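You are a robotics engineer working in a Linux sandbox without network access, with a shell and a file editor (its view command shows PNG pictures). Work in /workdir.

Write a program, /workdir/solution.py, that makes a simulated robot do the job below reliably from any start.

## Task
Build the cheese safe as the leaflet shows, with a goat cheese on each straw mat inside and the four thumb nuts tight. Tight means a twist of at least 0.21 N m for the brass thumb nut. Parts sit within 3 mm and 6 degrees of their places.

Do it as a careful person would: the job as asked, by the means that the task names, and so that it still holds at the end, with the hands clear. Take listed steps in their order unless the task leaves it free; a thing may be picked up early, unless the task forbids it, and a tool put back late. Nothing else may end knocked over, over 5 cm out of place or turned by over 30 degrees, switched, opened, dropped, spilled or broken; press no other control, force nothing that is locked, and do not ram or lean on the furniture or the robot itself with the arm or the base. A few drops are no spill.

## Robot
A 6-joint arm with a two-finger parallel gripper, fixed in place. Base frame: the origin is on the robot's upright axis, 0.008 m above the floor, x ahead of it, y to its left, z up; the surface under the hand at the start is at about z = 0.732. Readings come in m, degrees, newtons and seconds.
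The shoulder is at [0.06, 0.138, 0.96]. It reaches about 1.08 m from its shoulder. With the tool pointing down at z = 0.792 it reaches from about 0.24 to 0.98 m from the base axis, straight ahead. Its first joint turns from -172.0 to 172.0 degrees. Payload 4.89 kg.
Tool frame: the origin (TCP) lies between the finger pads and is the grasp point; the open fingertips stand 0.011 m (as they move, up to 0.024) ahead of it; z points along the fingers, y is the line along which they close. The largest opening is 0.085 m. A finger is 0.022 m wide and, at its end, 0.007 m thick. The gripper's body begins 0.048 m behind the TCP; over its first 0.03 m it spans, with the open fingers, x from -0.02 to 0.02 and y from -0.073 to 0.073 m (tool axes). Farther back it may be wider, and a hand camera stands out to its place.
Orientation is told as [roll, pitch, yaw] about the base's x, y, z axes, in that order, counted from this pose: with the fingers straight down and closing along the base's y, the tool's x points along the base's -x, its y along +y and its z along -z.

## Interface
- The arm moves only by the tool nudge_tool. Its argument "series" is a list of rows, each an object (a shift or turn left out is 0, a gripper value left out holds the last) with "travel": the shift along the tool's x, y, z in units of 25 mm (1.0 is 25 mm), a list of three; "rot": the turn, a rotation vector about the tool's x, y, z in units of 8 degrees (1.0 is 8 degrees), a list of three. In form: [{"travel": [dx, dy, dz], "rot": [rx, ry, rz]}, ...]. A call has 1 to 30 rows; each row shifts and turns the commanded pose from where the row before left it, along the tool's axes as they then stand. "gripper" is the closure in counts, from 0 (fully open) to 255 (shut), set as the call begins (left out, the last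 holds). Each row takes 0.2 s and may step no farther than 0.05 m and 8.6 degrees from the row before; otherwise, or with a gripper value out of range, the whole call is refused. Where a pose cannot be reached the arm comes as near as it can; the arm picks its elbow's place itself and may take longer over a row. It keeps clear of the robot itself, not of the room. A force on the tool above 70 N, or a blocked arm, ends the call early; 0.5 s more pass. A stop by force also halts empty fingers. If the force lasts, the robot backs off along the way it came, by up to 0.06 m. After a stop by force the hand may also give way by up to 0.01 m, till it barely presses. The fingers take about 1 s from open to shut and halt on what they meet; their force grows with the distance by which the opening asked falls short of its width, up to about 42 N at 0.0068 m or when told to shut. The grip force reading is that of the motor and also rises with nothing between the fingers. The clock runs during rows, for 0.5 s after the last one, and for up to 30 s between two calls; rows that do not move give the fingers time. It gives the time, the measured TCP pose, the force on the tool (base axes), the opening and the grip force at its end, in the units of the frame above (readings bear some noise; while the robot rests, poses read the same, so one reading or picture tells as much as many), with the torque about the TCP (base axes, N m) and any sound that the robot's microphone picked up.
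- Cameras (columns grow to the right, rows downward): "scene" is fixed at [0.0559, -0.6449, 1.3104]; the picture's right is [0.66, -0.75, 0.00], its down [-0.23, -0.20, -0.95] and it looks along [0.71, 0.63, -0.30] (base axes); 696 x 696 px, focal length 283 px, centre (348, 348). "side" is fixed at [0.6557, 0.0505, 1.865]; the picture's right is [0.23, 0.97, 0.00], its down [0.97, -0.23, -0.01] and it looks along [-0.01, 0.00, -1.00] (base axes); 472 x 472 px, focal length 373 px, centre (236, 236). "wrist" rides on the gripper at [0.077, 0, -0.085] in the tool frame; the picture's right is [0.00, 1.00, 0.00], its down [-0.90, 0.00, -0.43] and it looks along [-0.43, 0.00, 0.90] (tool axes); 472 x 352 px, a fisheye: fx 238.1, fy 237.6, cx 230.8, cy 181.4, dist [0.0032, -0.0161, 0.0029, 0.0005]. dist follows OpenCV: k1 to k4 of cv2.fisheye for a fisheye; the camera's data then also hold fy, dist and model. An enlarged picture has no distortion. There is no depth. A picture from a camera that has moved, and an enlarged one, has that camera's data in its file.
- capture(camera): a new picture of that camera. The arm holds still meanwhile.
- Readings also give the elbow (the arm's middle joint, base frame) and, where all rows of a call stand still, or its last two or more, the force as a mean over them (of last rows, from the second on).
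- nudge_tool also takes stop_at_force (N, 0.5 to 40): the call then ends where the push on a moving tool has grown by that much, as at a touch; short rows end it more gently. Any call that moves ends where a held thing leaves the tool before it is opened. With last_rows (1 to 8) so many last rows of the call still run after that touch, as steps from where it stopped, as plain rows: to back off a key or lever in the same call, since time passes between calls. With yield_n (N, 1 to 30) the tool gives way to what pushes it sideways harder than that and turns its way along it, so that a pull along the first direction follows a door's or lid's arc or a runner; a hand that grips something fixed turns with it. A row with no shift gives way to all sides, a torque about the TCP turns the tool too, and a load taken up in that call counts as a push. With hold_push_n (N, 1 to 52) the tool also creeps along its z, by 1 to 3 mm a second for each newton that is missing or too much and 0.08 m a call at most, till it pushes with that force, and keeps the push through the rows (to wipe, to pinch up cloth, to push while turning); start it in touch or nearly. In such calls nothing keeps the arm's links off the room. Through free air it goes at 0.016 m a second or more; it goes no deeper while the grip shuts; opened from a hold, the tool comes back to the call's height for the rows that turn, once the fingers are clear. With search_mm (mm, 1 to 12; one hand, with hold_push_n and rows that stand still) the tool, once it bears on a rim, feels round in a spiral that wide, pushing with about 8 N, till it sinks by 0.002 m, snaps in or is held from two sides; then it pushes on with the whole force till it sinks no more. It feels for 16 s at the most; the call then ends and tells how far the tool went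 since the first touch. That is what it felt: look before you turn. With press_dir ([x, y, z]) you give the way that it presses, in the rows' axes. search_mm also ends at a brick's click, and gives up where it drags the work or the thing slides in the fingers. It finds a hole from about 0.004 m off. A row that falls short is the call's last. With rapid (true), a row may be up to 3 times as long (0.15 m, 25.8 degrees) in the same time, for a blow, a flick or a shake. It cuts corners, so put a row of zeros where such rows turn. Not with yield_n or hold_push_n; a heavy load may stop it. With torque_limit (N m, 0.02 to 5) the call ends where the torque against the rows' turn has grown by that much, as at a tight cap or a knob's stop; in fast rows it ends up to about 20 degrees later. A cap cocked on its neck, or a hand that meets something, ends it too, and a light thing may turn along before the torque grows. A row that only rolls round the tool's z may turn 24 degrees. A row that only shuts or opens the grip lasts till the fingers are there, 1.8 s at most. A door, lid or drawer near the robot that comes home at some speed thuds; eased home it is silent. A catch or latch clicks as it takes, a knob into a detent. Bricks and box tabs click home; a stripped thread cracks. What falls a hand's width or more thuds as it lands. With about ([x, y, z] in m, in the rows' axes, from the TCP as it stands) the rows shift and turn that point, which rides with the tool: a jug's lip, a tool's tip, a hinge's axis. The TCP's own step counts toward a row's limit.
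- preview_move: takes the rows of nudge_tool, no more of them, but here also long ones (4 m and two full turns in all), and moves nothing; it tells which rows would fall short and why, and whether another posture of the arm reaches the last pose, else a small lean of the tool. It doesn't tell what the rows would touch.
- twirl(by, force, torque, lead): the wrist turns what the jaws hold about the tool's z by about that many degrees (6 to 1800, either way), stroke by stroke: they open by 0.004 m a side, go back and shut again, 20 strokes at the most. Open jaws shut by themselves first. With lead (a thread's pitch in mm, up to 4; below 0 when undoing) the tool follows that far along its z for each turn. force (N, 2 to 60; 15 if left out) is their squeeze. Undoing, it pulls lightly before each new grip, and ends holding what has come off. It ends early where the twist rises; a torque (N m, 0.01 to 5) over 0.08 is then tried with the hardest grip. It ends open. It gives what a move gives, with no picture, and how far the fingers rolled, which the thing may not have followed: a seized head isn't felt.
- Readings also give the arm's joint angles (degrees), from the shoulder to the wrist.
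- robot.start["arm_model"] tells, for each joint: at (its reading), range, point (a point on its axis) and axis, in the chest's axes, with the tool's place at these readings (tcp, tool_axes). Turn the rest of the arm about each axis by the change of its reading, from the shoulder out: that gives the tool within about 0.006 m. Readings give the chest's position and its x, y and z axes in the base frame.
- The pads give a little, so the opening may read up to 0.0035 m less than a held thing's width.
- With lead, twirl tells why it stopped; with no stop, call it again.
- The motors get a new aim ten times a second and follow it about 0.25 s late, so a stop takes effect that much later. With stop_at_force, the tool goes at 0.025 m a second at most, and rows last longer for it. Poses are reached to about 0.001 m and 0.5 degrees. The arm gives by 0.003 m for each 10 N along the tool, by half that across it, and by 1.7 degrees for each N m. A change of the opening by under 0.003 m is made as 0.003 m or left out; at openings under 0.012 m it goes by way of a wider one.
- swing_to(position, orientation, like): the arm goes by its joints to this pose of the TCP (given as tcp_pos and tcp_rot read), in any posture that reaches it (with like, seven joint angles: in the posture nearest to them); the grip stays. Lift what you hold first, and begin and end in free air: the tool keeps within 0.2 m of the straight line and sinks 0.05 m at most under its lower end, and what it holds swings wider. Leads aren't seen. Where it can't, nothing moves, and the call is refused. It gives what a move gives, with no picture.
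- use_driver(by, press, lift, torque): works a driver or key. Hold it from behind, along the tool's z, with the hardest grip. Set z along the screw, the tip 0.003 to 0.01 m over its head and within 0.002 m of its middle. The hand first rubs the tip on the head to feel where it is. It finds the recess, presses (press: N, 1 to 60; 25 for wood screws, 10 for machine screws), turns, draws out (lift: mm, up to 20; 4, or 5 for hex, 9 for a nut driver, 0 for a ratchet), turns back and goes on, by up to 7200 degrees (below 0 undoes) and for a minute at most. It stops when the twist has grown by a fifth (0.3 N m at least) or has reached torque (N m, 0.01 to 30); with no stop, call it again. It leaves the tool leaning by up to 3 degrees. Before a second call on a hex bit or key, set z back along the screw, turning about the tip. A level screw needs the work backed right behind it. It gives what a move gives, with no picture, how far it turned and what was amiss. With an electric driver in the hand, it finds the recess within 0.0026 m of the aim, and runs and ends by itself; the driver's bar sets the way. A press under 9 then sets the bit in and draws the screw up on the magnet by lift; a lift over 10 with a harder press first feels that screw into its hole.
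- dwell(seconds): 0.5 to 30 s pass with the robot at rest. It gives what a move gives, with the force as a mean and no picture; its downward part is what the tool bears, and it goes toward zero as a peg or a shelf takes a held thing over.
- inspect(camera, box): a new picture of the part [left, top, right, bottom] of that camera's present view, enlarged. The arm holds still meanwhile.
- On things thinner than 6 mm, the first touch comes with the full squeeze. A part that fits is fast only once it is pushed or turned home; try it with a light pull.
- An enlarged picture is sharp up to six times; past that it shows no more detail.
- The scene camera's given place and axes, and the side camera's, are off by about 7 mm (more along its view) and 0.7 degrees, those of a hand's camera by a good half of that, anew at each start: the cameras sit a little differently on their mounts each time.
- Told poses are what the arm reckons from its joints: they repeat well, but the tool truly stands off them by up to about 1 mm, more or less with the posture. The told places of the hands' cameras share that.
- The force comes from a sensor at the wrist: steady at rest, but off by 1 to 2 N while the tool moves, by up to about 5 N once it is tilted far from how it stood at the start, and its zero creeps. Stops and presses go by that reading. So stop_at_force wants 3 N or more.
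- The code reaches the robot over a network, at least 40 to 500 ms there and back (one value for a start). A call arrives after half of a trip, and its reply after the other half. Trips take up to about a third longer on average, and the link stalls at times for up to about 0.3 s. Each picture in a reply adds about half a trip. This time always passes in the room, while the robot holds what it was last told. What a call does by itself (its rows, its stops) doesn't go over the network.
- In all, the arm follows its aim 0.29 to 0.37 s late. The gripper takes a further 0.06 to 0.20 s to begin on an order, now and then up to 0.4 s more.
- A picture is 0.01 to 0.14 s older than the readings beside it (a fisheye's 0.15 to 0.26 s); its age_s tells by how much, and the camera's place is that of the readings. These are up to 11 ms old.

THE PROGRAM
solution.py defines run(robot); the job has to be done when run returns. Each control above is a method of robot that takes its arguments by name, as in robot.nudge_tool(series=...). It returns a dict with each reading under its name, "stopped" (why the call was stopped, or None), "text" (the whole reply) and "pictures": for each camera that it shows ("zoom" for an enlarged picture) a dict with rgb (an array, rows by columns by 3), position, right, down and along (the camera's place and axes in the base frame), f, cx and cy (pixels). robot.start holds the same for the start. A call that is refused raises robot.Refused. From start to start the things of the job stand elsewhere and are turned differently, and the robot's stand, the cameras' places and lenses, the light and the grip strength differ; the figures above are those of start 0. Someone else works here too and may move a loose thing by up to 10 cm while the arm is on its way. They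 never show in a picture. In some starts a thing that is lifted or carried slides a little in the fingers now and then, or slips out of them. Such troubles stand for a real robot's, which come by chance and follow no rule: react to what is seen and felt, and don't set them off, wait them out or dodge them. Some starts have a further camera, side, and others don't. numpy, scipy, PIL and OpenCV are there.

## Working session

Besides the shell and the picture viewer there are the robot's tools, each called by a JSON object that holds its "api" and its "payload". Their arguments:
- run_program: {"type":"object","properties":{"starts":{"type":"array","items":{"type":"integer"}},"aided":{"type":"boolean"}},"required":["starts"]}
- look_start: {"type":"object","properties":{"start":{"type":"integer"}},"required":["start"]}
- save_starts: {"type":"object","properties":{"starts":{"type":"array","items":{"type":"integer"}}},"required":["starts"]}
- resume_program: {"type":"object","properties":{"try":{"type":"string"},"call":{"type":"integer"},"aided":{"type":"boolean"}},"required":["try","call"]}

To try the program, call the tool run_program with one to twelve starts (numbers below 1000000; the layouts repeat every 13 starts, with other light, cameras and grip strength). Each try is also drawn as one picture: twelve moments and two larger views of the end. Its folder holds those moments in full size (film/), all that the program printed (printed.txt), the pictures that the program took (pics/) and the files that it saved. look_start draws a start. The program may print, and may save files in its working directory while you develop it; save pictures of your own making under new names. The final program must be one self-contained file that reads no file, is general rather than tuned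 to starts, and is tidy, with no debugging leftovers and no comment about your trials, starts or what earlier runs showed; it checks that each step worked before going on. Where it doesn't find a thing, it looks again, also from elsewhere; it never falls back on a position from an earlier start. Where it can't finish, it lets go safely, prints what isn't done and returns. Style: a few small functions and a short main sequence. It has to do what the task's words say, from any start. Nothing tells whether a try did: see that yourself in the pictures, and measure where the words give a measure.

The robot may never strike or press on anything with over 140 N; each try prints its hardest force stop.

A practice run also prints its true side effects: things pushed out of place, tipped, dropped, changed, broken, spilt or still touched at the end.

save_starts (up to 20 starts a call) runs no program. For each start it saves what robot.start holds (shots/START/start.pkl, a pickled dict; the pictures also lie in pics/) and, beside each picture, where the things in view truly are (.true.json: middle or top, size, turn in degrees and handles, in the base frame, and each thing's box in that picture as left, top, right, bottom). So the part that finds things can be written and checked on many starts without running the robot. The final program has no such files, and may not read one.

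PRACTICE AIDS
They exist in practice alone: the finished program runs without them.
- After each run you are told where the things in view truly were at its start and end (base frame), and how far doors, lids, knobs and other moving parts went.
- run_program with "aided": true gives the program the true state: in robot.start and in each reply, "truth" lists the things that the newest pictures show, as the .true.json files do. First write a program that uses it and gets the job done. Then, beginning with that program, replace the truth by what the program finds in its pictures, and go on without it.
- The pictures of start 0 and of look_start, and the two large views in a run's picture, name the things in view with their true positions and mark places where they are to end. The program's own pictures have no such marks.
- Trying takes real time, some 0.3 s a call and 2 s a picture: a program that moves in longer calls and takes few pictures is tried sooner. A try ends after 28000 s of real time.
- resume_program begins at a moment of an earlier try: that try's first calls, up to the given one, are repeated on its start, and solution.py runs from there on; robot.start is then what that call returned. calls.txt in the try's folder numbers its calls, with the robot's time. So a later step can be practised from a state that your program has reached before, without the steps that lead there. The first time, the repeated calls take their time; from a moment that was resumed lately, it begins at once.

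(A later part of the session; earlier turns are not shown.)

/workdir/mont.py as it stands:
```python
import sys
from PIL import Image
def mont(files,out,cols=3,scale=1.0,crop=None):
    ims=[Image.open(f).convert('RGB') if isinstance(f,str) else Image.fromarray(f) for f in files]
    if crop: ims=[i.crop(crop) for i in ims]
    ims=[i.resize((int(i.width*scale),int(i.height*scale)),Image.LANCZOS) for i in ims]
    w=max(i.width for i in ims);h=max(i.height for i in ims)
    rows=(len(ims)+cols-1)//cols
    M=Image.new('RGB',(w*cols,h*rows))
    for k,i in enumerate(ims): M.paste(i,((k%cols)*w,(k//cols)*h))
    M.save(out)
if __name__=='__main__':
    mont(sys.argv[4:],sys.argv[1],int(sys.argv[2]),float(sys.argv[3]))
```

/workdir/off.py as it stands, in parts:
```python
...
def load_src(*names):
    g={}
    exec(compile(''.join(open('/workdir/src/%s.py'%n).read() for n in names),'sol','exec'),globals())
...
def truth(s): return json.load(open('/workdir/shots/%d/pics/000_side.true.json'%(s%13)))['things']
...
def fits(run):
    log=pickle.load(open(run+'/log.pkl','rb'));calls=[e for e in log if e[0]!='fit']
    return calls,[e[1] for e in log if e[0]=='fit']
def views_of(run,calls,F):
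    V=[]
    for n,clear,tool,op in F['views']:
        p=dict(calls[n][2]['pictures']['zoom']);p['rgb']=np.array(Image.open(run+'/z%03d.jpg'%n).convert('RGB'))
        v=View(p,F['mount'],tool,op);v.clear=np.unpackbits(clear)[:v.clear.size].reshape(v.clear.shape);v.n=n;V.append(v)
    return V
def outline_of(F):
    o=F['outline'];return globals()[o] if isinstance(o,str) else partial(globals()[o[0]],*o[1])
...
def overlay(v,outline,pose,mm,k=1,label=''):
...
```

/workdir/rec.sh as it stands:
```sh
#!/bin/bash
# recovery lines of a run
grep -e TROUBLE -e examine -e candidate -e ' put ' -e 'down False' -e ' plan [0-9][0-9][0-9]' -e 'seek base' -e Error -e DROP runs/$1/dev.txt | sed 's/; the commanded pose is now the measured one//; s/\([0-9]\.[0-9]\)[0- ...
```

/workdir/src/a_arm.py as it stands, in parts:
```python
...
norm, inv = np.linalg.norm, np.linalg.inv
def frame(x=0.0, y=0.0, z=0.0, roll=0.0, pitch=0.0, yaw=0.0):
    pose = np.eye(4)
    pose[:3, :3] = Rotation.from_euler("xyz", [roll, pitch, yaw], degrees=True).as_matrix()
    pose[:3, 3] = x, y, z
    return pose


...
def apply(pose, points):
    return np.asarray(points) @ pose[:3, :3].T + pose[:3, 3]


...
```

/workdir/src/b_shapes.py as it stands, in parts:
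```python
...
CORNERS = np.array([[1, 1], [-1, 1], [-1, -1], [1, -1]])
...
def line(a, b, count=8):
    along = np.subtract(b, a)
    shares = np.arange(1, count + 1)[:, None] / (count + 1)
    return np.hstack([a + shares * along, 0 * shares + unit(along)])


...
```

```bash
cd /workdir && for r in 021_start2 021_start11 021_start7 021_start9; do echo == $r; ./rec.sh $r 190 | head -24; done; ls runs/021_start2/film; cat off.py; cat t_plan2.py
```

```text
== 021_start2
46/115 PRACTICE DROP cheese 5 21
46/115 TROUBLE practice cheese (427 218 943 | -179 0 -179)
56/131   candidate (392 156 774 | 0 -0 -105) 0.97
64/162  examine cheese (391 155 775 | 0 -0 -16) 0.89 TRUE [0.392, 0.156, 0.759] yaw 28.0 tilt 0
76/185  examine cheese (391 155 775 | -0 -0 70) 0.84 TRUE [0.392, 0.156, 0.759] yaw 28.0 tilt 0
110/247 PRACTICE DROP cheese 10 22
110/247 TROUBLE practice cheese (525 369 945 | -179 0 -104)
120/264   candidate (406 398 774 | -1 -0 -176) 1.00
128/294  examine cheese (405 398 775 | 0 0 -173) 0.91 TRUE [0.406, 0.399, 0.759] yaw -91.0 tilt 180
142/318  examine cheese (405 398 775 | 0 0 -0) 0.89 TRUE [0.406, 0.399, 0.759] yaw -91.0 tilt 180
206/445 PRACTICE DROP post 4 17
206/445 TROUBLE practice post (414 552 1013 | 179 -0 -153)
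216/461   candidate (376 637 756 | 65 88 7) 0.87
224/492  examine post (375 637 756 | 77 89 19) 0.76 TRUE [0.347, 0.683, 0.756] yaw 32.0 tilt 90
240/520  examine post (375 637 755 | 67 89 10) 0.79 TRUE [0.347, 0.683, 0.756] yaw 32.0 tilt 90
240/520  plan 234 (323 721 768 | -179 -40 -58) (-15 0 4 | 130 0 -90) (398 588 851 | 0 0 -90)
253/551   put (-0 0 -1 | 0 0 0) F[ 2.   1.5 -0.3] M[0.09 0.2  0.22] TRUE [0.399, 0.589, 0.798] yaw -90.0 tilt 2
267/576  examine post (397 589 851 | -0 0 -90) 0.98 TRUE [0.397, 0.589, 0.798] yaw -90.0 tilt 0
306/658 PRACTICE DROP post 2 32
306/658 TROUBLE practice post (487 535 1013 | -179 0 -95)
316/674   candidate (512 554 756 | -77 -89 166) 0.81
324/705  examine post (511 553 756 | -15 -89 103) 0.79 TRUE [0.513, 0.608, 0.756] yaw 178.0 tilt 90
340/730  examine post (512 553 756 | -77 -89 165) 0.79 TRUE [0.513, 0.608, 0.756] yaw 178.0 tilt 90
340/730 TROUBLE the post cannot be reached post (562 660 957 | -178 -5 -136)
== 021_start11
46/114 PRACTICE DROP cheese 6 19
46/114 TROUBLE practice cheese (604 87 940 | -179 -0 174)
56/130   candidate (532 63 734 | -179 -0 -137) 1.00
64/161  examine cheese (532 63 767 | 0 0 118) 0.95 TRUE [0.533, 0.064, 0.751] yaw -176.0 tilt 0
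76/184  examine cheese (532 63 767 | -0 0 25) 0.92 TRUE [0.533, 0.064, 0.751] yaw -176.0 tilt 0
195/421 PRACTICE DROP post 9 34
195/421 TROUBLE practice post (729 243 1016 | -180 0 -130)
205/437   candidate (721 291 747 | -167 -89 -123) 0.77
213/469  examine post (722 291 747 | -77 -89 146) 0.76 TRUE [0.743, 0.344, 0.748] yaw 158.0 tilt 90
213/469   candidate (829 40 754 | -78 29 -92) 0.52
229/496  examine post (722 291 747 | -71 -89 140) 0.79 TRUE [0.743, 0.344, 0.748] yaw 158.0 tilt 90
229/496 TROUBLE the post cannot be reached post (809 369 954 | -178 -5 -163)
243/520  examine post (722 291 747 | -63 -89 131) 0.75 TRUE [0.743, 0.344, 0.748] yaw 158.0 tilt 90
243/520 TROUBLE the post cannot be reached post (809 369 952 | -179 -5 -162)
257/544  examine post (722 291 747 | -31 -89 100) 0.77 TRUE [0.743, 0.344, 0.748] yaw 158.0 tilt 90
257/544 TROUBLE the post cannot be reached post (810 369 948 | -178 -5 -162)
271/568  examine post (722 291 747 | -71 -89 140) 0.76 TRUE [0.743, 0.344, 0.748] yaw 158.0 tilt 90
271/568 TROUBLE the post cannot be reached post (810 369 945 | -179 -5 -162)
285/591  examine post (722 291 747 | -50 -89 118) 0.76 TRUE [0.743, 0.344, 0.748] yaw 158.0 tilt 90
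285/591 TROUBLE the post cannot be reached post (810 369 944 | -179 -5 -162)
299/615  examine post (722 291 747 | -74 -89 143) 0.76 TRUE [0.743, 0.344, 0.748] yaw 158.0 tilt 90
299/615 TROUBLE the post cannot be reached post (809 369 944 | -179 -5 -163)
313/638  examine post (722 291 747 | -19 -89 88) 0.75 TRUE [0.743, 0.344, 0.748] yaw 158.0 tilt 90
313/638 TROUBLE the post cannot be reached post (809 368 943 | -179 -5 -162)
== 021_start7
46/139 PRACTICE DROP cheese 14 20
46/139 TROUBLE practice cheese (547 437 869 | -179 0 -172)
56/157   candidate (549 433 756 | 178 -3 61) 0.81
64/188  examine cheese (548 431 787 | -0 0 148) 0.90 TRUE [0.549, 0.432, 0.772] yaw -120.0 tilt 0
76/210  examine cheese (549 431 787 | 0 0 -33) 0.86 TRUE [0.549, 0.432, 0.772] yaw -120.0 tilt 0
135/322 PRACTICE DROP post 3 13
135/322 TROUBLE practice post (418 470 997 | -180 0 -146)
145/339   candidate (438 510 752 | -116 89 76) 0.80
153/372  examine post (438 510 752 | 114 89 -52) 0.77 TRUE [0.487, 0.522, 0.753] yaw -77.0 tilt 90
169/400  examine post (438 510 752 | -21 89 171) 0.83 TRUE [0.487, 0.522, 0.753] yaw -77.0 tilt 90
169/400  plan 584 (445 512 765 | 179 39 -167) (14 0 4 | 180 -50 -0) (377 209 842 | 0 0 120)
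174/412  down False (-6 0 -11 | 0 -0 0) [-2.2 -0.5 -0.6]
174/412 TROUBLE the fingers met something beside the post post (443 512 778 | 179 40 -167)
188/438  examine post (438 510 752 | 88 89 -78) 0.82 TRUE [0.487, 0.522, 0.753] yaw -77.0 tilt 90
188/438  plan 588 (445 512 765 | 179 -40 12) (-14 0 4 | -180 -50 -180) (377 209 842 | 0 0 -30)
193/452  down False (7 -0 -11 | 0 0 -0) [-1.2 -0.7 -0.8]
193/452 TROUBLE the fingers met something beside the post post (444 512 779 | 179 -40 13)
207/480  examine post (438 510 752 | 158 89 -9) 0.77 TRUE [0.487, 0.522, 0.753] yaw -77.0 tilt 90
207/480  plan 616 (440 511 763 | 179 -55 12) (-10 -0 4 | 180 -35 180) (377 209 842 | 0 0 -30)
213/494  down False (29 1 -26 | 2 -4 5) [-0.7 -2.2 -0.1]
213/494 TROUBLE the fingers met something beside the post post (436 509 803 | -170 -50 4)
227/523  examine post (438 510 752 | 135 89 -31) 0.85 TRUE [0.487, 0.522, 0.753] yaw -77.0 tilt 90
227/523  plan 643 (445 512 765 | -179 40 -167) (14 0 4 | 180 -50 -0) (377 209 842 | 0 0 120)
232/535  down False (-7 0 -11 | 0 0 0) [-1.6 -0.7 -0.8]
== 021_start9
65/150 TROUBLE the cheese is not as it seemed cheese (479 88 811 | 180 0 176)
79/175  examine cheese (476 89 774 | -11 -3 74) 0.95 TRUE [0.481, 0.089, 0.758] yaw -104.0 tilt 13
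87/193 TROUBLE a part slipped out of the fingers cheese (478 89 944 | 179 1 -179)
97/210   candidate (475 77 774 | -11 -4 66) 1.00
105/241  examine cheese (475 78 774 | 11 -4 -70) 0.96 TRUE [0.479, 0.078, 0.758] yaw -111.0 tilt 12
119/267  examine cheese (475 77 774 | -11 -3 72) 0.97 TRUE [0.479, 0.078, 0.758] yaw -111.0 tilt 12
183/396 PRACTICE DROP post 6 31
183/396 TROUBLE practice post (438 460 1009 | -180 0 -120)
193/412   candidate (430 478 846 | -0 0 156) 0.97
201/443  examine post (430 478 847 | -0 0 156) 0.98 TRUE [0.432, 0.479, 0.793] yaw 156.0 tilt 0
201/443   candidate (608 464 761 | -100 29 -165) 0.61
209/457  examine post (607 464 761 | -102 35 -172) 0.54 TRUE [0.524, 0.418, 0.793] yaw -90.0 tilt 0
209/457   candidate (687 359 757 | -123 79 146) 0.58
225/485  examine post (430 478 846 | -0 0 156) 0.98 TRUE [0.432, 0.479, 0.793] yaw 156.0 tilt 0
240/522 TROUBLE a part slipped out of the fingers post (548 170 899 | -179 -0 89)
250/541   candidate (547 170 864 | -0 0 -0) 0.92
258/571  examine post (547 170 864 | -0 -0 -0) 0.90 TRUE [0.548, 0.17, 0.811] yaw -1.0 tilt 0
258/571   candidate (699 218 752 | -84 48 -86) 0.58
270/592  examine post (547 170 865 | -0 0 -0) 0.89 TRUE [0.548, 0.17, 0.811] yaw -1.0 tilt 0
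309/671  examine post (608 463 768 | -101 31 -171) 0.52 TRUE [0.524, 0.418, 0.793] yaw -90.0 tilt 0
309/671  plan 882 (579 564 793 | -130 -46 -122) (-6 0 1 | 180 -20 180) False
314/683  down False (7 0 -7 | 0 -0 0) [ 1.9 -6.5 -1.8]
314/683 TROUBLE the fingers met something beside the post post (573 566 801 | -130 -46 -121)
328/709  examine post (608 464 768 | -101 28 -172) 0.37 TRUE [0.524, 0.418, 0.793] yaw -90.0 tilt 0
00_0s.png
01_42s.png
02_91s.png
03_162s.png
04_232s.png
05_339s.png
06_484s.png
07_674s.png
08_879s.png
09_1087s.png
10_1272s.png
11_1418s.png
import pickle,glob,json,sys,time
from PIL import Image
def load_src(*names):
    g={}
    exec(compile(''.join(open('/workdir/src/%s.py'%n).read() for n in names),'sol','exec'),globals())
def zooms(run):
    log=pickle.load(open(run+'/log.pkl','rb'));files=sorted(glob.glob(run+'/pics/*_zoom.png'),key=lambda f:int(f.split('/')[-1].split('_')[0]));out=[];k=0
    for n,(name,kw,r) in enumerate(log):
        if 'tcp_pos' in r: tool=frame(*r['tcp_pos'],*r['tcp_rot'])@FINGERS_DOWN;op=r['grip_width']
        if name=='inspect':
            p=dict(r['pictures']['zoom']);p['rgb']=np.array(Image.open(files[k]).convert('RGB'));k+=1
            out.append((p,tool,op))
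    return out
def truth(s): return json.load(open('/workdir/shots/%d/pics/000_side.true.json'%(s%13)))['things']
def _f(p):
    e=Rotation.from_matrix(p[:3,:3]).as_euler('xyz',degrees=True)
    return '(%.1f %.1f %.1f | %.1f %.1f %.1f)'%(*(p[:3,3]*1e3),*e)
TN={'cheese':'round goat cheese','post':'grooved post','short panel':'short mesh panel','long panel':'long mesh panel','roof':'cheese safe roof','thumb nut':'brass thumb nut','base':'cheese safe base'}
def fits(run):
    log=pickle.load(open(run+'/log.pkl','rb'));calls=[e for e in log if e[0]!='fit']
    return calls,[e[1] for e in log if e[0]=='fit']
def views_of(run,calls,F):
    V=[]
    for n,clear,tool,op in F['views']:
        p=dict(calls[n][2]['pictures']['zoom']);p['rgb']=np.array(Image.open(run+'/z%03d.jpg'%n).convert('RGB'))
        v=View(p,F['mount'],tool,op);v.clear=np.unpackbits(clear)[:v.clear.size].reshape(v.clear.shape);v.n=n;V.append(v)
    return V
def outline_of(F):
    o=F['outline'];return globals()[o] if isinstance(o,str) else partial(globals()[o[0]],*o[1])
def cam_of(F):
    cam=Camera.__new__(Camera);cam.mm=F['mm'];cam.mount=F['mount'];return cam
def overlay(v,outline,pose,mm,k=1,label=''):
    e=outline(apply(inv(pose),v.pose[:3,3])/mm);P=apply(pose,e[:,:3]*mm);px=v.project(P)
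    w=max(2,.0005*v.focal/gap(v.pose,pose));f,nr,st=v.edges_near(P,e[:,3:]@pose[:3,:3].T,w);ok=(abs(((px-f)*nr).sum(1))<.6*w)&(st>3.5);seen=v.shows(P)
    im=cv2.resize(v.rgb.astype(np.uint8),None,fx=k,fy=k,interpolation=cv2.INTER_CUBIC)
    for p,o,s in zip(px,ok,seen):
        if abs(p).max()<2000: cv2.circle(im,tuple(int(x) for x in np.rint(((p+.5)*k-.5)*16)),20,(0,0,255) if not s else (0,255,0) if o else (255,0,0),-1,cv2.LINE_AA,4)
    cv2.putText(im,'%d %s'%(v.n,label),(4,16),0,.55,(0,255,255),2)
    return im
exec(open('off.py').read());load_src('a_arm','b_shapes','c_camera','d_spot')
t=[t for t in truth(0) if 'long' in t['name']][1];c=t['centre'];top=t['foot_top_z'][1]
for rock in (0,2,-2):
 for y in (0,180):
  for off in (25,60):
    r=[]
    for lean in range(-40,41,10):
        G=frame(c[0],c[1],top-.1,yaw=t['yaw']+y)@frame(roll=rock)@frame(z=.085)@FINGERS_DOWN@frame(x=off/1e3,pitch=lean)@frame(z=-.013)
        r.append('%.3f/%.3f'%(posture(G)[0],posture(raised(G,.025))[0]))
    print(rock,y,off,int(posture(G)[1]),r)
print(set(t['name'] for s in range(13) for t in truth(s)))
for s in range(13): print([ (t['name'],t['centre'],t['size'],t['yaw']) for t in truth(s) if 'stand' in t['name'] or 'leaf' in t['name']])
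```

View /workdir/runs/021_start2/film.png

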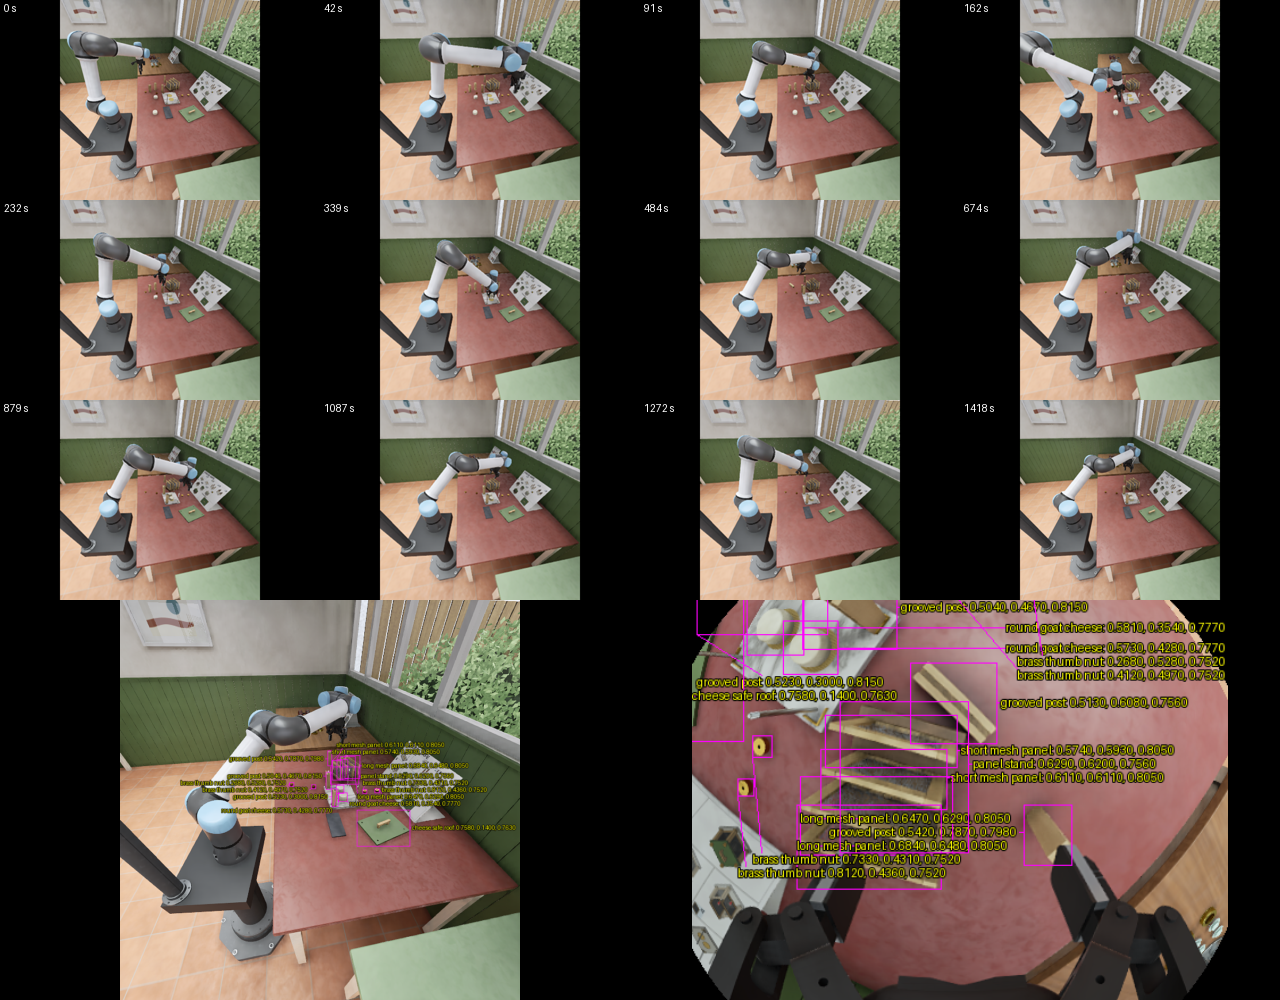

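```bash
cd /workdir && python3 - <<'E'
exec(open('off.py').read());load_src('a_arm','b_shapes','c_camera','d_spot')
from mont import mont
ims=[]
for r,n in (('021_start2',324),('021_start11',213),('021_start9',209)):
    run='runs/'+r;calls,FS=fits(run)
    F=[F for F in FS if F['n']==n and F['who']=='examine'][-1]
    for v in views_of(run,calls,F):
        im=overlay(v,outline_of(F),F['out'][0],F['mm'],1);print(im.shape);ims.append(cv2.resize(im,(420,420),interpolation=cv2.INTER_AREA))
mont(ims,'pics/m.png',4,1)
E
```

```text
(472, 472, 3)
(472, 472, 3)
(472, 472, 3)
(472, 472, 3)
(472, 472, 3)
(472, 472, 3)
(472, 472, 3)
(472, 472, 3)
(472, 472, 3)
(472, 472, 3)
(472, 472, 3)
(472, 472, 3)
```

View /workdir/pics/m.png

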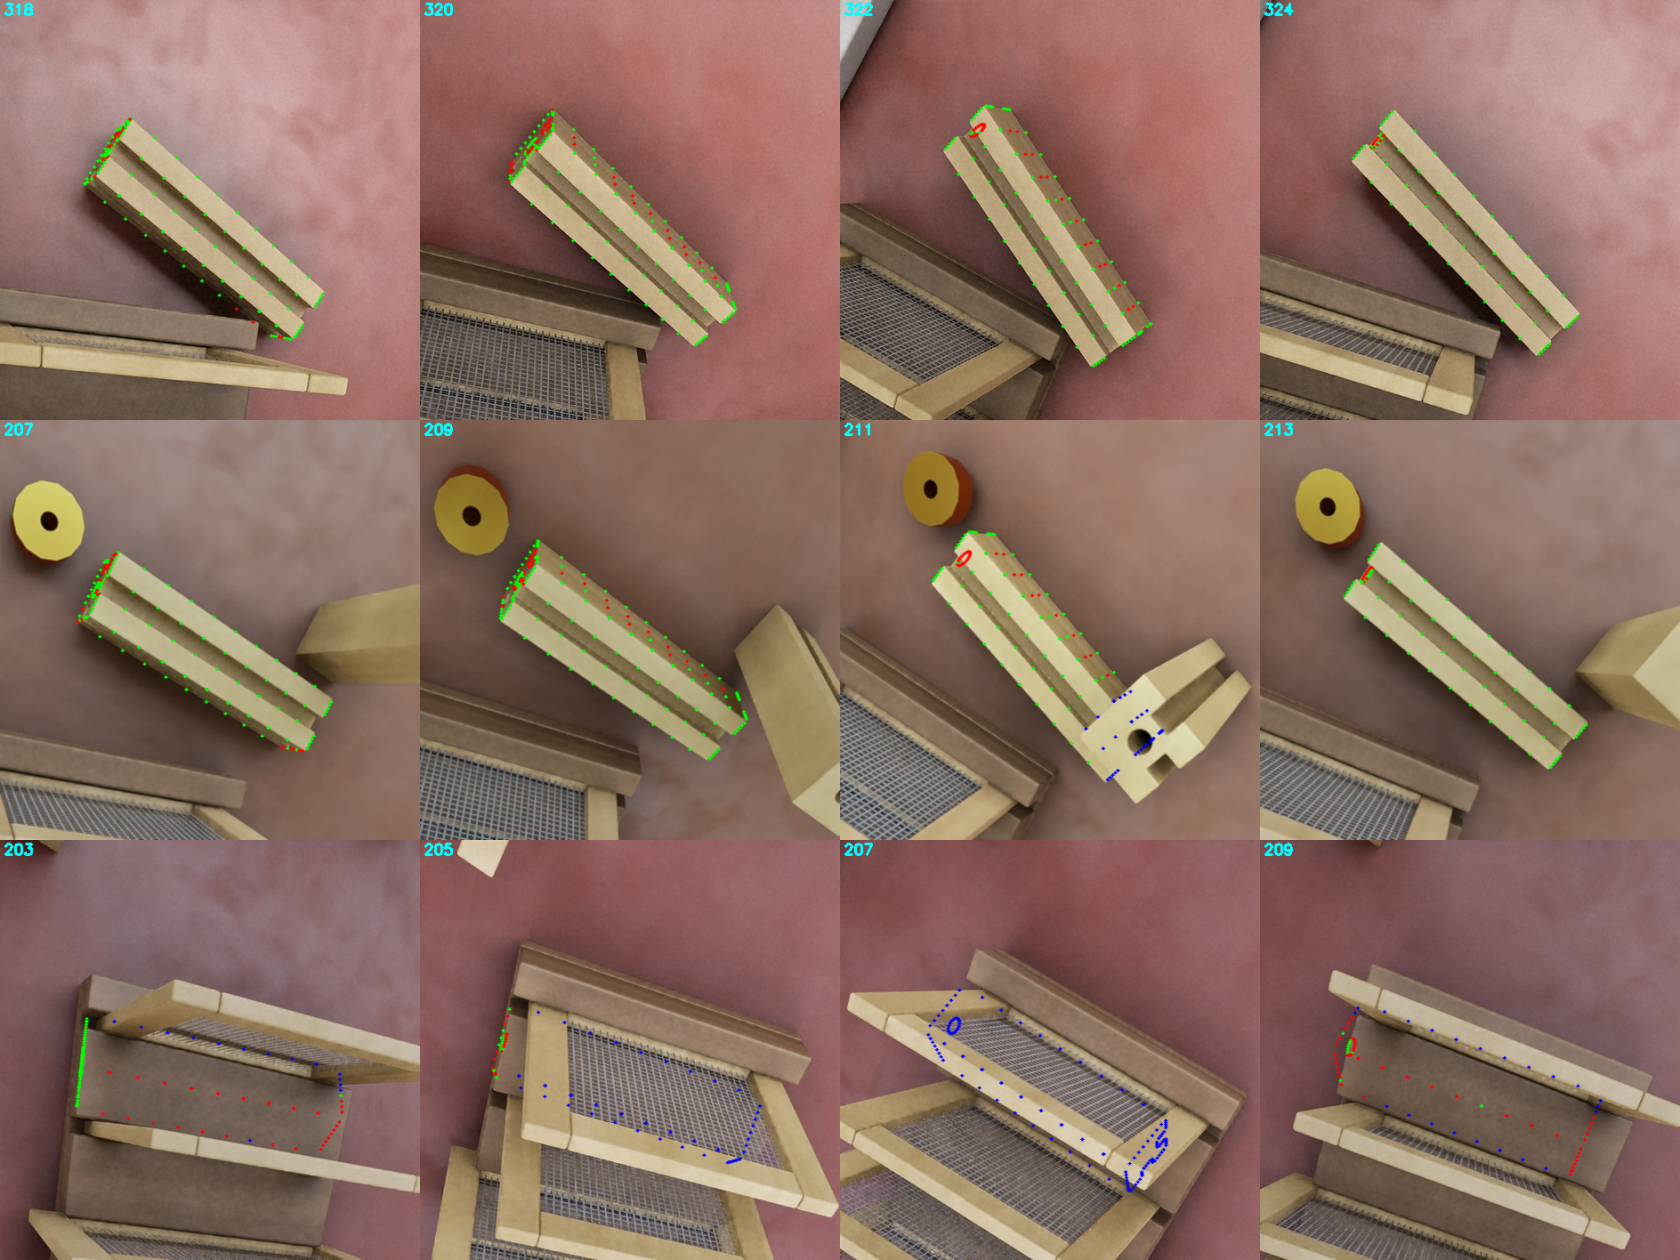

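```bash
cd /workdir && python3 - <<'E'
exec(open('off.py').read());load_src('a_arm','b_shapes','c_camera','d_spot')
for s in (0,1,2,3,5,9):
    T=truth(s)
    st=[t for t in T if 'stand' in t['name']][0];b=[t for t in T if 'base' in t['name']][0]
    F=frame(*st['centre'],yaw=st['yaw'])
    print(s,st['size'],st['yaw'],b['size'],[(np.round(apply(inv(F),t['centre'])[:2]*1e3).tolist(),t['yaw']) for t in T if 'mesh' in t['name']])
print(st)
print(set(t['name'] for s in range(13) for t in truth(s)))
E
cat drops.py; cat src/x_mesh.py; cat t_s.py
```

```text
def drop_cases(pattern):
    out=[]
    for run in sorted(glob.glob(pattern)):
        calls,FS=fits(run)
        for l in open(run+'/dev.txt'):
            if ' AROUND ' in l:
                n=int(l.split('/')[0]);w=l.split();tag=w[2].replace('_',' ');point=np.array(eval(l[l.index('['):l.index(']')+1]))
                base,mm,mount,known=pickle.loads(bytes.fromhex(w[-1]))
                ns=[k for k in range(n,0,-1) if calls[k][0]=='inspect'][:4][::-1]
                T={}
                for k in ns:
                    for t in calls[k][2].get('truth') or []:
                        if t['name']==TN[tag]: T[tuple(t['centre'])]=t
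                out.append(dict(run=run,n=n,tag=tag,point=point,base=base,mm=mm,mount=mount,known=known,ns=ns,calls=calls,truth=list(T.values())))
    return out
def case_views(c):
    V=[]
    for n in c['ns']:
        p=dict(c['calls'][n][2]['pictures']['zoom']);p['rgb']=np.array(Image.open(c['run']+'/z%03d.jpg'%n).convert('RGB'))
        r=c['calls'][n-1][2];v=View(p,c['mount'],frame(*r['tcp_pos'],*r['tcp_rot'])@FINGERS_DOWN,r['grip_width']);v.n=n;V.append(v)
    return V
def run(robot):
    bench = Bench(Arm(robot));arm=bench.arm
    bench.measure_base()
    bench.survey({seat.kind for seat in SEATS})
    seat=SEATS[6];part,v=bench.find(seat.kind)
    tool,_=plan_grip(bench,part,seat,0.02)
    arm.jaws(0.02);bench.travel(within_reach(raised(tool,0.04)))
    for d in (0,0.02,0.03,0.038):
        LOG('free',arm.move(raised(tool,-d),step=0.005,stop_at_force=6))
        arm.jaws(0);LOG('depth',d,arm.opening,arm.squeeze,arm.force);arm.jaws(0.02)
    arm.move(raised(tool,0.05))
exec(open('off.py').read());load_src('a_arm','b_shapes','c_camera','d_spot');exec(open('drops.py').read())
C=drop_cases('runs/019_*');ims=[];K={k.name:k for k in(CHEESE,POST,SHORT_PANEL,LONG_PANEL,ROOF,NUT)}
def LOG(*a): global S;S=a[2][0]
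def one(i):
    c=C[i];V=case_views(c);kind=K[c['tag']];mm=c['mm'];cam=cam_of(c);t0=time.time()
    known=[Part(K[n],p) for n,p in c['known'] if K[n].size[2]==kind.size[2]]
    best=fallen_parts(V,kind,c['point'],known,mm);t1=time.time()-t0;out=[]
    for part in best:
        p,q=cam.fit(V,kind.outline,part.pose,(4,4,4,4,4,4),4);m=apply(p,[0,0,-kind.size[2]*mm/2+(0.015 if kind is ROOF else 0)])
        t=min(c['truth'],key=lambda t:norm(m-t['centre']));out.append('%.2f/%dmm/%d:%d'%(q,1e3*norm(m-t['centre']),np.degrees(np.arccos(p[2,2])),t['tilt']))
    print(i,c['tag'],'%.0fs'%t1,S,*out[:5],flush=True)
from multiprocessing import Pool
Pool(2).map(one,list(map(int,sys.argv[1:])),1)Traceback (most recent call last):
  File "<stdin>", line 4, in <module>
IndexError: list index out of range
```

```bash
cd /workdir && python3 - <<'E'
exec(open('off.py').read());load_src('a_arm','b_shapes','c_camera','d_spot')
def allT(s):
    d={}
    for f in glob.glob('shots/%d/pics/*.true.json'%s):
        for t in json.load(open(f))['things']: d[t['name'],tuple(t.get('centre',()))]=t
    return list(d.values())
for s in range(13):
    T=allT(s)
    st=[t for t in T if 'stand' in t['name']]
    if not st: continue
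    st=st[0];b=[t for t in T if 'base' in t['name']][0]
    F=frame(*st['centre'],yaw=st['yaw'])
    print(s,st['size'],st['yaw'],b['size'],[(np.round(apply(inv(F),t['centre'])[:2]*1e3).tolist(),t['yaw']) for t in T if 'mesh' in t['name']])
print(set(t['name'] for s in range(13) for t in allT(s)))
E
```

```text
{'short mesh panel', 'grooved post', 'cheese safe base', 'round goat cheese', 'cheese slate', 'cheese safe roof', 'brass thumb nut', 'long mesh panel'}
```

```bash
cd /workdir && python3 - <<'E'
exec(open('off.py').read());load_src('a_arm','b_shapes','c_camera','d_spot')
for run in sorted(glob.glob('runs/021*'))+['runs/018_start4']:
    calls,FS=fits(run);d={}
    for c in calls[:45]:
        for t in c[2].get('truth') or []: d[t['name'],tuple(np.round(t.get('centre',()),2))]=t
    T=list(d.values())
    st=[t for t in T if 'stand' in t['name']]
    if not st: continue
    st=st[0];b=[t for t in T if 'base' in t['name']][0]
    F=frame(*st['centre'],yaw=st['yaw'])
    print(run,st['size'],st['yaw'],FS[-1]['mm'],[(np.round(apply(inv(F),t['centre'])[:2]*1e3).tolist(),t['yaw']) for t in T if 'mesh' in t['name']])
print(set(t['name'] for t in T))
E
```

```text
runs/021_start11 [0.134, 0.165, 0.027] -95.0 0.0010294155526976586 [([-0.0, -64.0], -95.0), ([-0.0, -21.0], -95.0), ([-1.0, 22.0], -95.0), ([-1.0, 65.0], -95.0)]
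runs/021_start2 [0.127, 0.157, 0.025] -64.0 0.0009805548748612013 [([0.0, -61.0], -64.0), ([-0.0, -21.0], -64.0), ([-0.0, 20.0], -64.0), ([-1.0, 62.0], -64.0)]
runs/021_start7 [0.12, 0.148, 0.024] -107.0 0.0009250632236474875 [([-1.0, -59.0], -107.0), ([-0.0, -20.0], -107.0), ([0.0, 19.0], -107.0), ([0.0, 58.0], -107.0)]
runs/021_start9 [0.129, 0.158, 0.026] -76.0 0.0009895053340274447 [([0.0, -62.0], -76.0), ([0.0, -21.0], -76.0), ([-0.0, 21.0], -76.0), ([-1.0, 63.0], -76.0)]
runs/018_start4 [0.131, 0.161, 0.026] -121.0 0.0010086014030866875 [([1.0, -64.0], -121.0), ([-0.0, -21.0], -121.0), ([0.0, 21.0], -121.0), ([0.0, 63.0], -121.0)]
{'cheese safe roof', 'long mesh panel', 'brass thumb nut', 'short mesh panel', 'grooved post', 'cheese slate', 'panel stand', 'round goat cheese', 'cheese safe base'}
```

```bash
cd /workdir && cat > lay.py <<'E'
exec(open('off.py').read());load_src('a_arm','b_shapes','c_camera','d_spot')
from mont import mont
def allT(s):
    d={}
    for f in glob.glob('shots/%d/pics/*.true.json'%s):
        for t in json.load(open(f))['things']: d[t['name'],tuple(t.get('centre',()))]=t
    return list(d.values())
ims=[]
for s in range(13):
    im=np.full((330,460,3),255,np.uint8)
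    px=lambda p:(int(200-p[1]*400+60),int(430-p[0]*400))
    T=allT(s);b=[t for t in T if 'base' in t['name']][0]['centre']
    px=lambda p:(int(230-(p[1]-b[1])*400),int(165-(p[0]-b[0])*400))
    for t in T:
        P=apply(frame(*t['centre'],yaw=t['yaw']),np.c_[CORNERS*np.array(t['size'][:2])/2,np.zeros(4)])
        col={'cheese slate':(0,0,255),'round goat cheese':(0,160,160),'brass thumb nut':(220,150,0),'grooved post':(255,0,0),'cheese safe roof':(0,160,0)}.get(t['name'],(0,0,0))
        cv2.polylines(im,[np.array([px(p) for p in P])],True,col,1)
    cv2.line(im,px(b),px([0,0]),(200,200,200),1);cv2.putText(im,'%d x%.2f y%.2f'%(s,*b[:2]),(4,14),0,.5,(0,0,0),1);im[-1]=0;im[:,-1]=0
    ims.append(im)
mont(ims,'pics/m.png',4,1)
E
python3 lay.py
```

```text
Traceback (most recent call last):
  File "/workdir/lay.py", line 12, in <module>
    T=allT(s);b=[t for t in T if 'base' in t['name']][0]['centre']
                ~~~~~~~~~~~~~~~~~~~~~~~~~~~~~~~~~~~~~^^^
IndexError: list index out of range
```

View /workdir/pics/m.png

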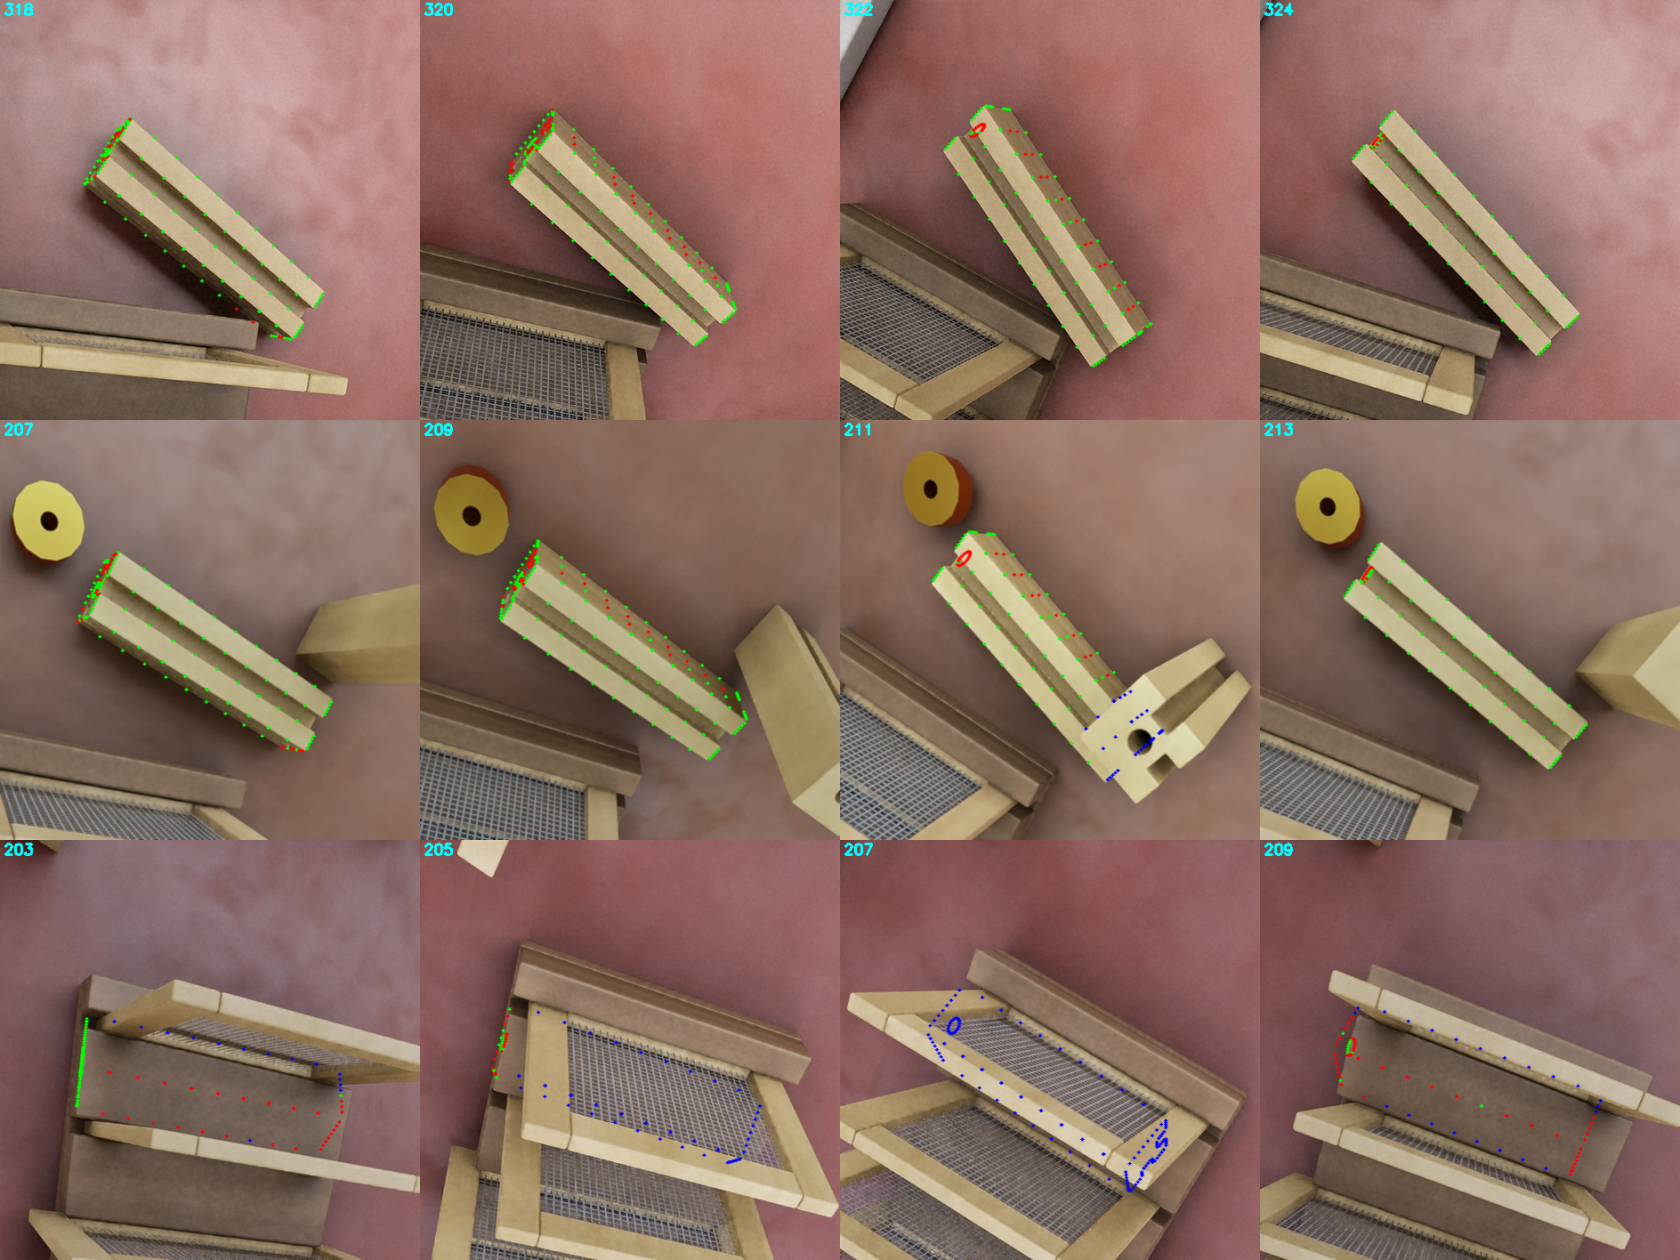

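```bash
cd /workdir && python3 - <<'E'
s=open('lay.py').read()
a=s.index('def allT');b=s.index('ims=[]')
s=s[:a]+'''def allT(s):
    d={}
    for run in sorted(glob.glob('runs/*_start%d'%s))[::-1]:
        try: calls,_=fits(run)
        except Exception: continue
        for c in calls[:36]:
            for t in c[2].get('truth') or []:
                if 'centre' in t: d[t['name'],tuple(np.round(t['centre'],2))]=t
        if len(d)>14: break
    return list(d.values())
'''+s[b:]
open('lay.py','w').write(s)
E
python3 lay.py && echo ok
```

```text
ok
```

View /workdir/pics/m.png

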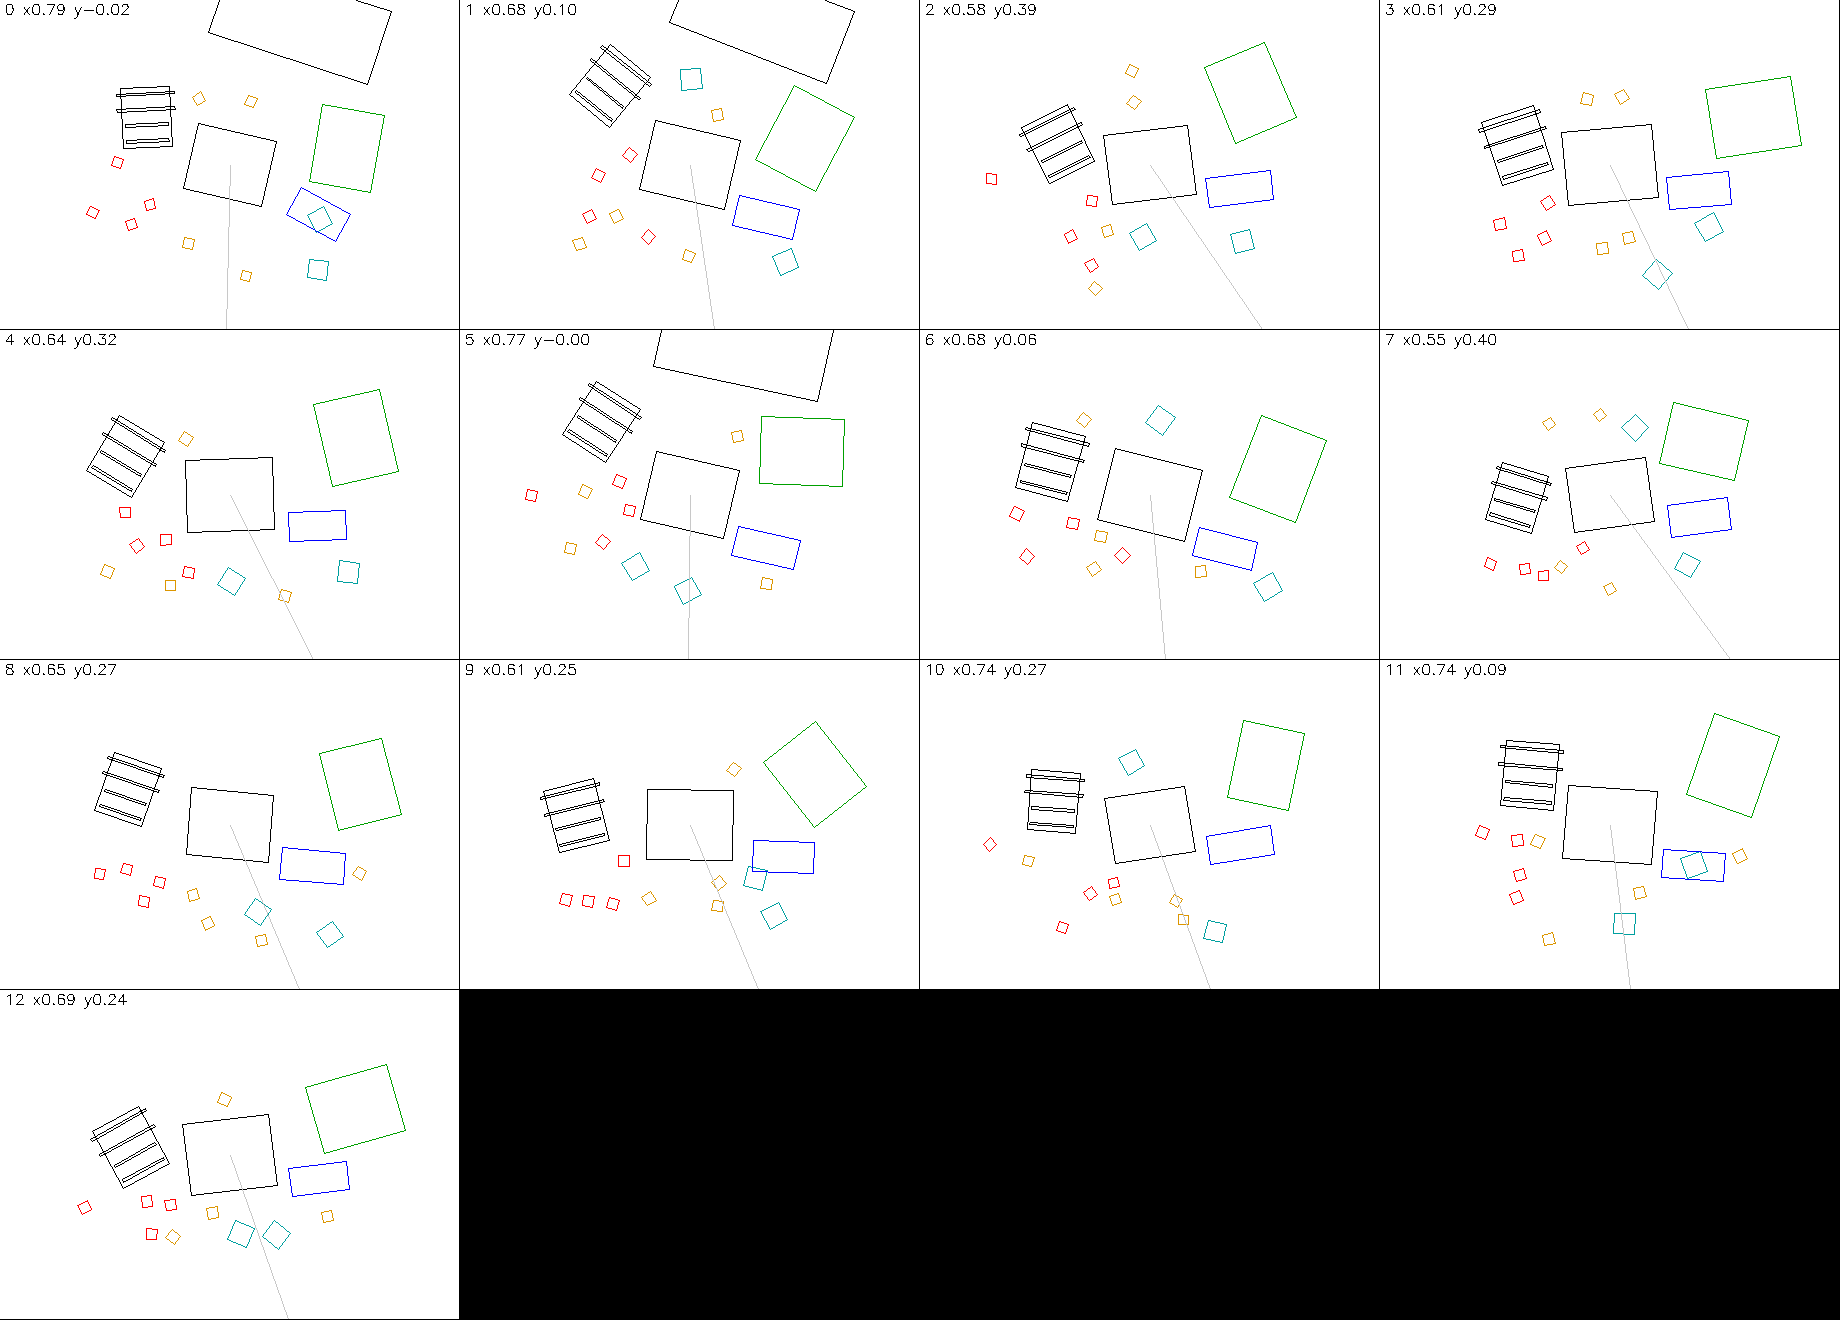

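```bash
cd /workdir && cp -r src src_v3 && python3 - <<'E'
from ed import *
import inspect,ed
print(inspect.getsource(ed))
E
```

```text
def sub(f,a,b):
    s=open('/workdir/src/'+f).read();assert a in s,(f,a);open('/workdir/src/'+f,'w').write(s.replace(a,b,1))
def between(f,a,b,new):
    s=open('/workdir/src/'+f).read();i=s.index(a);j=s.index(b,i+1) if b else len(s);open('/workdir/src/'+f,'w').write(s[:i]+new+s[j:])
```

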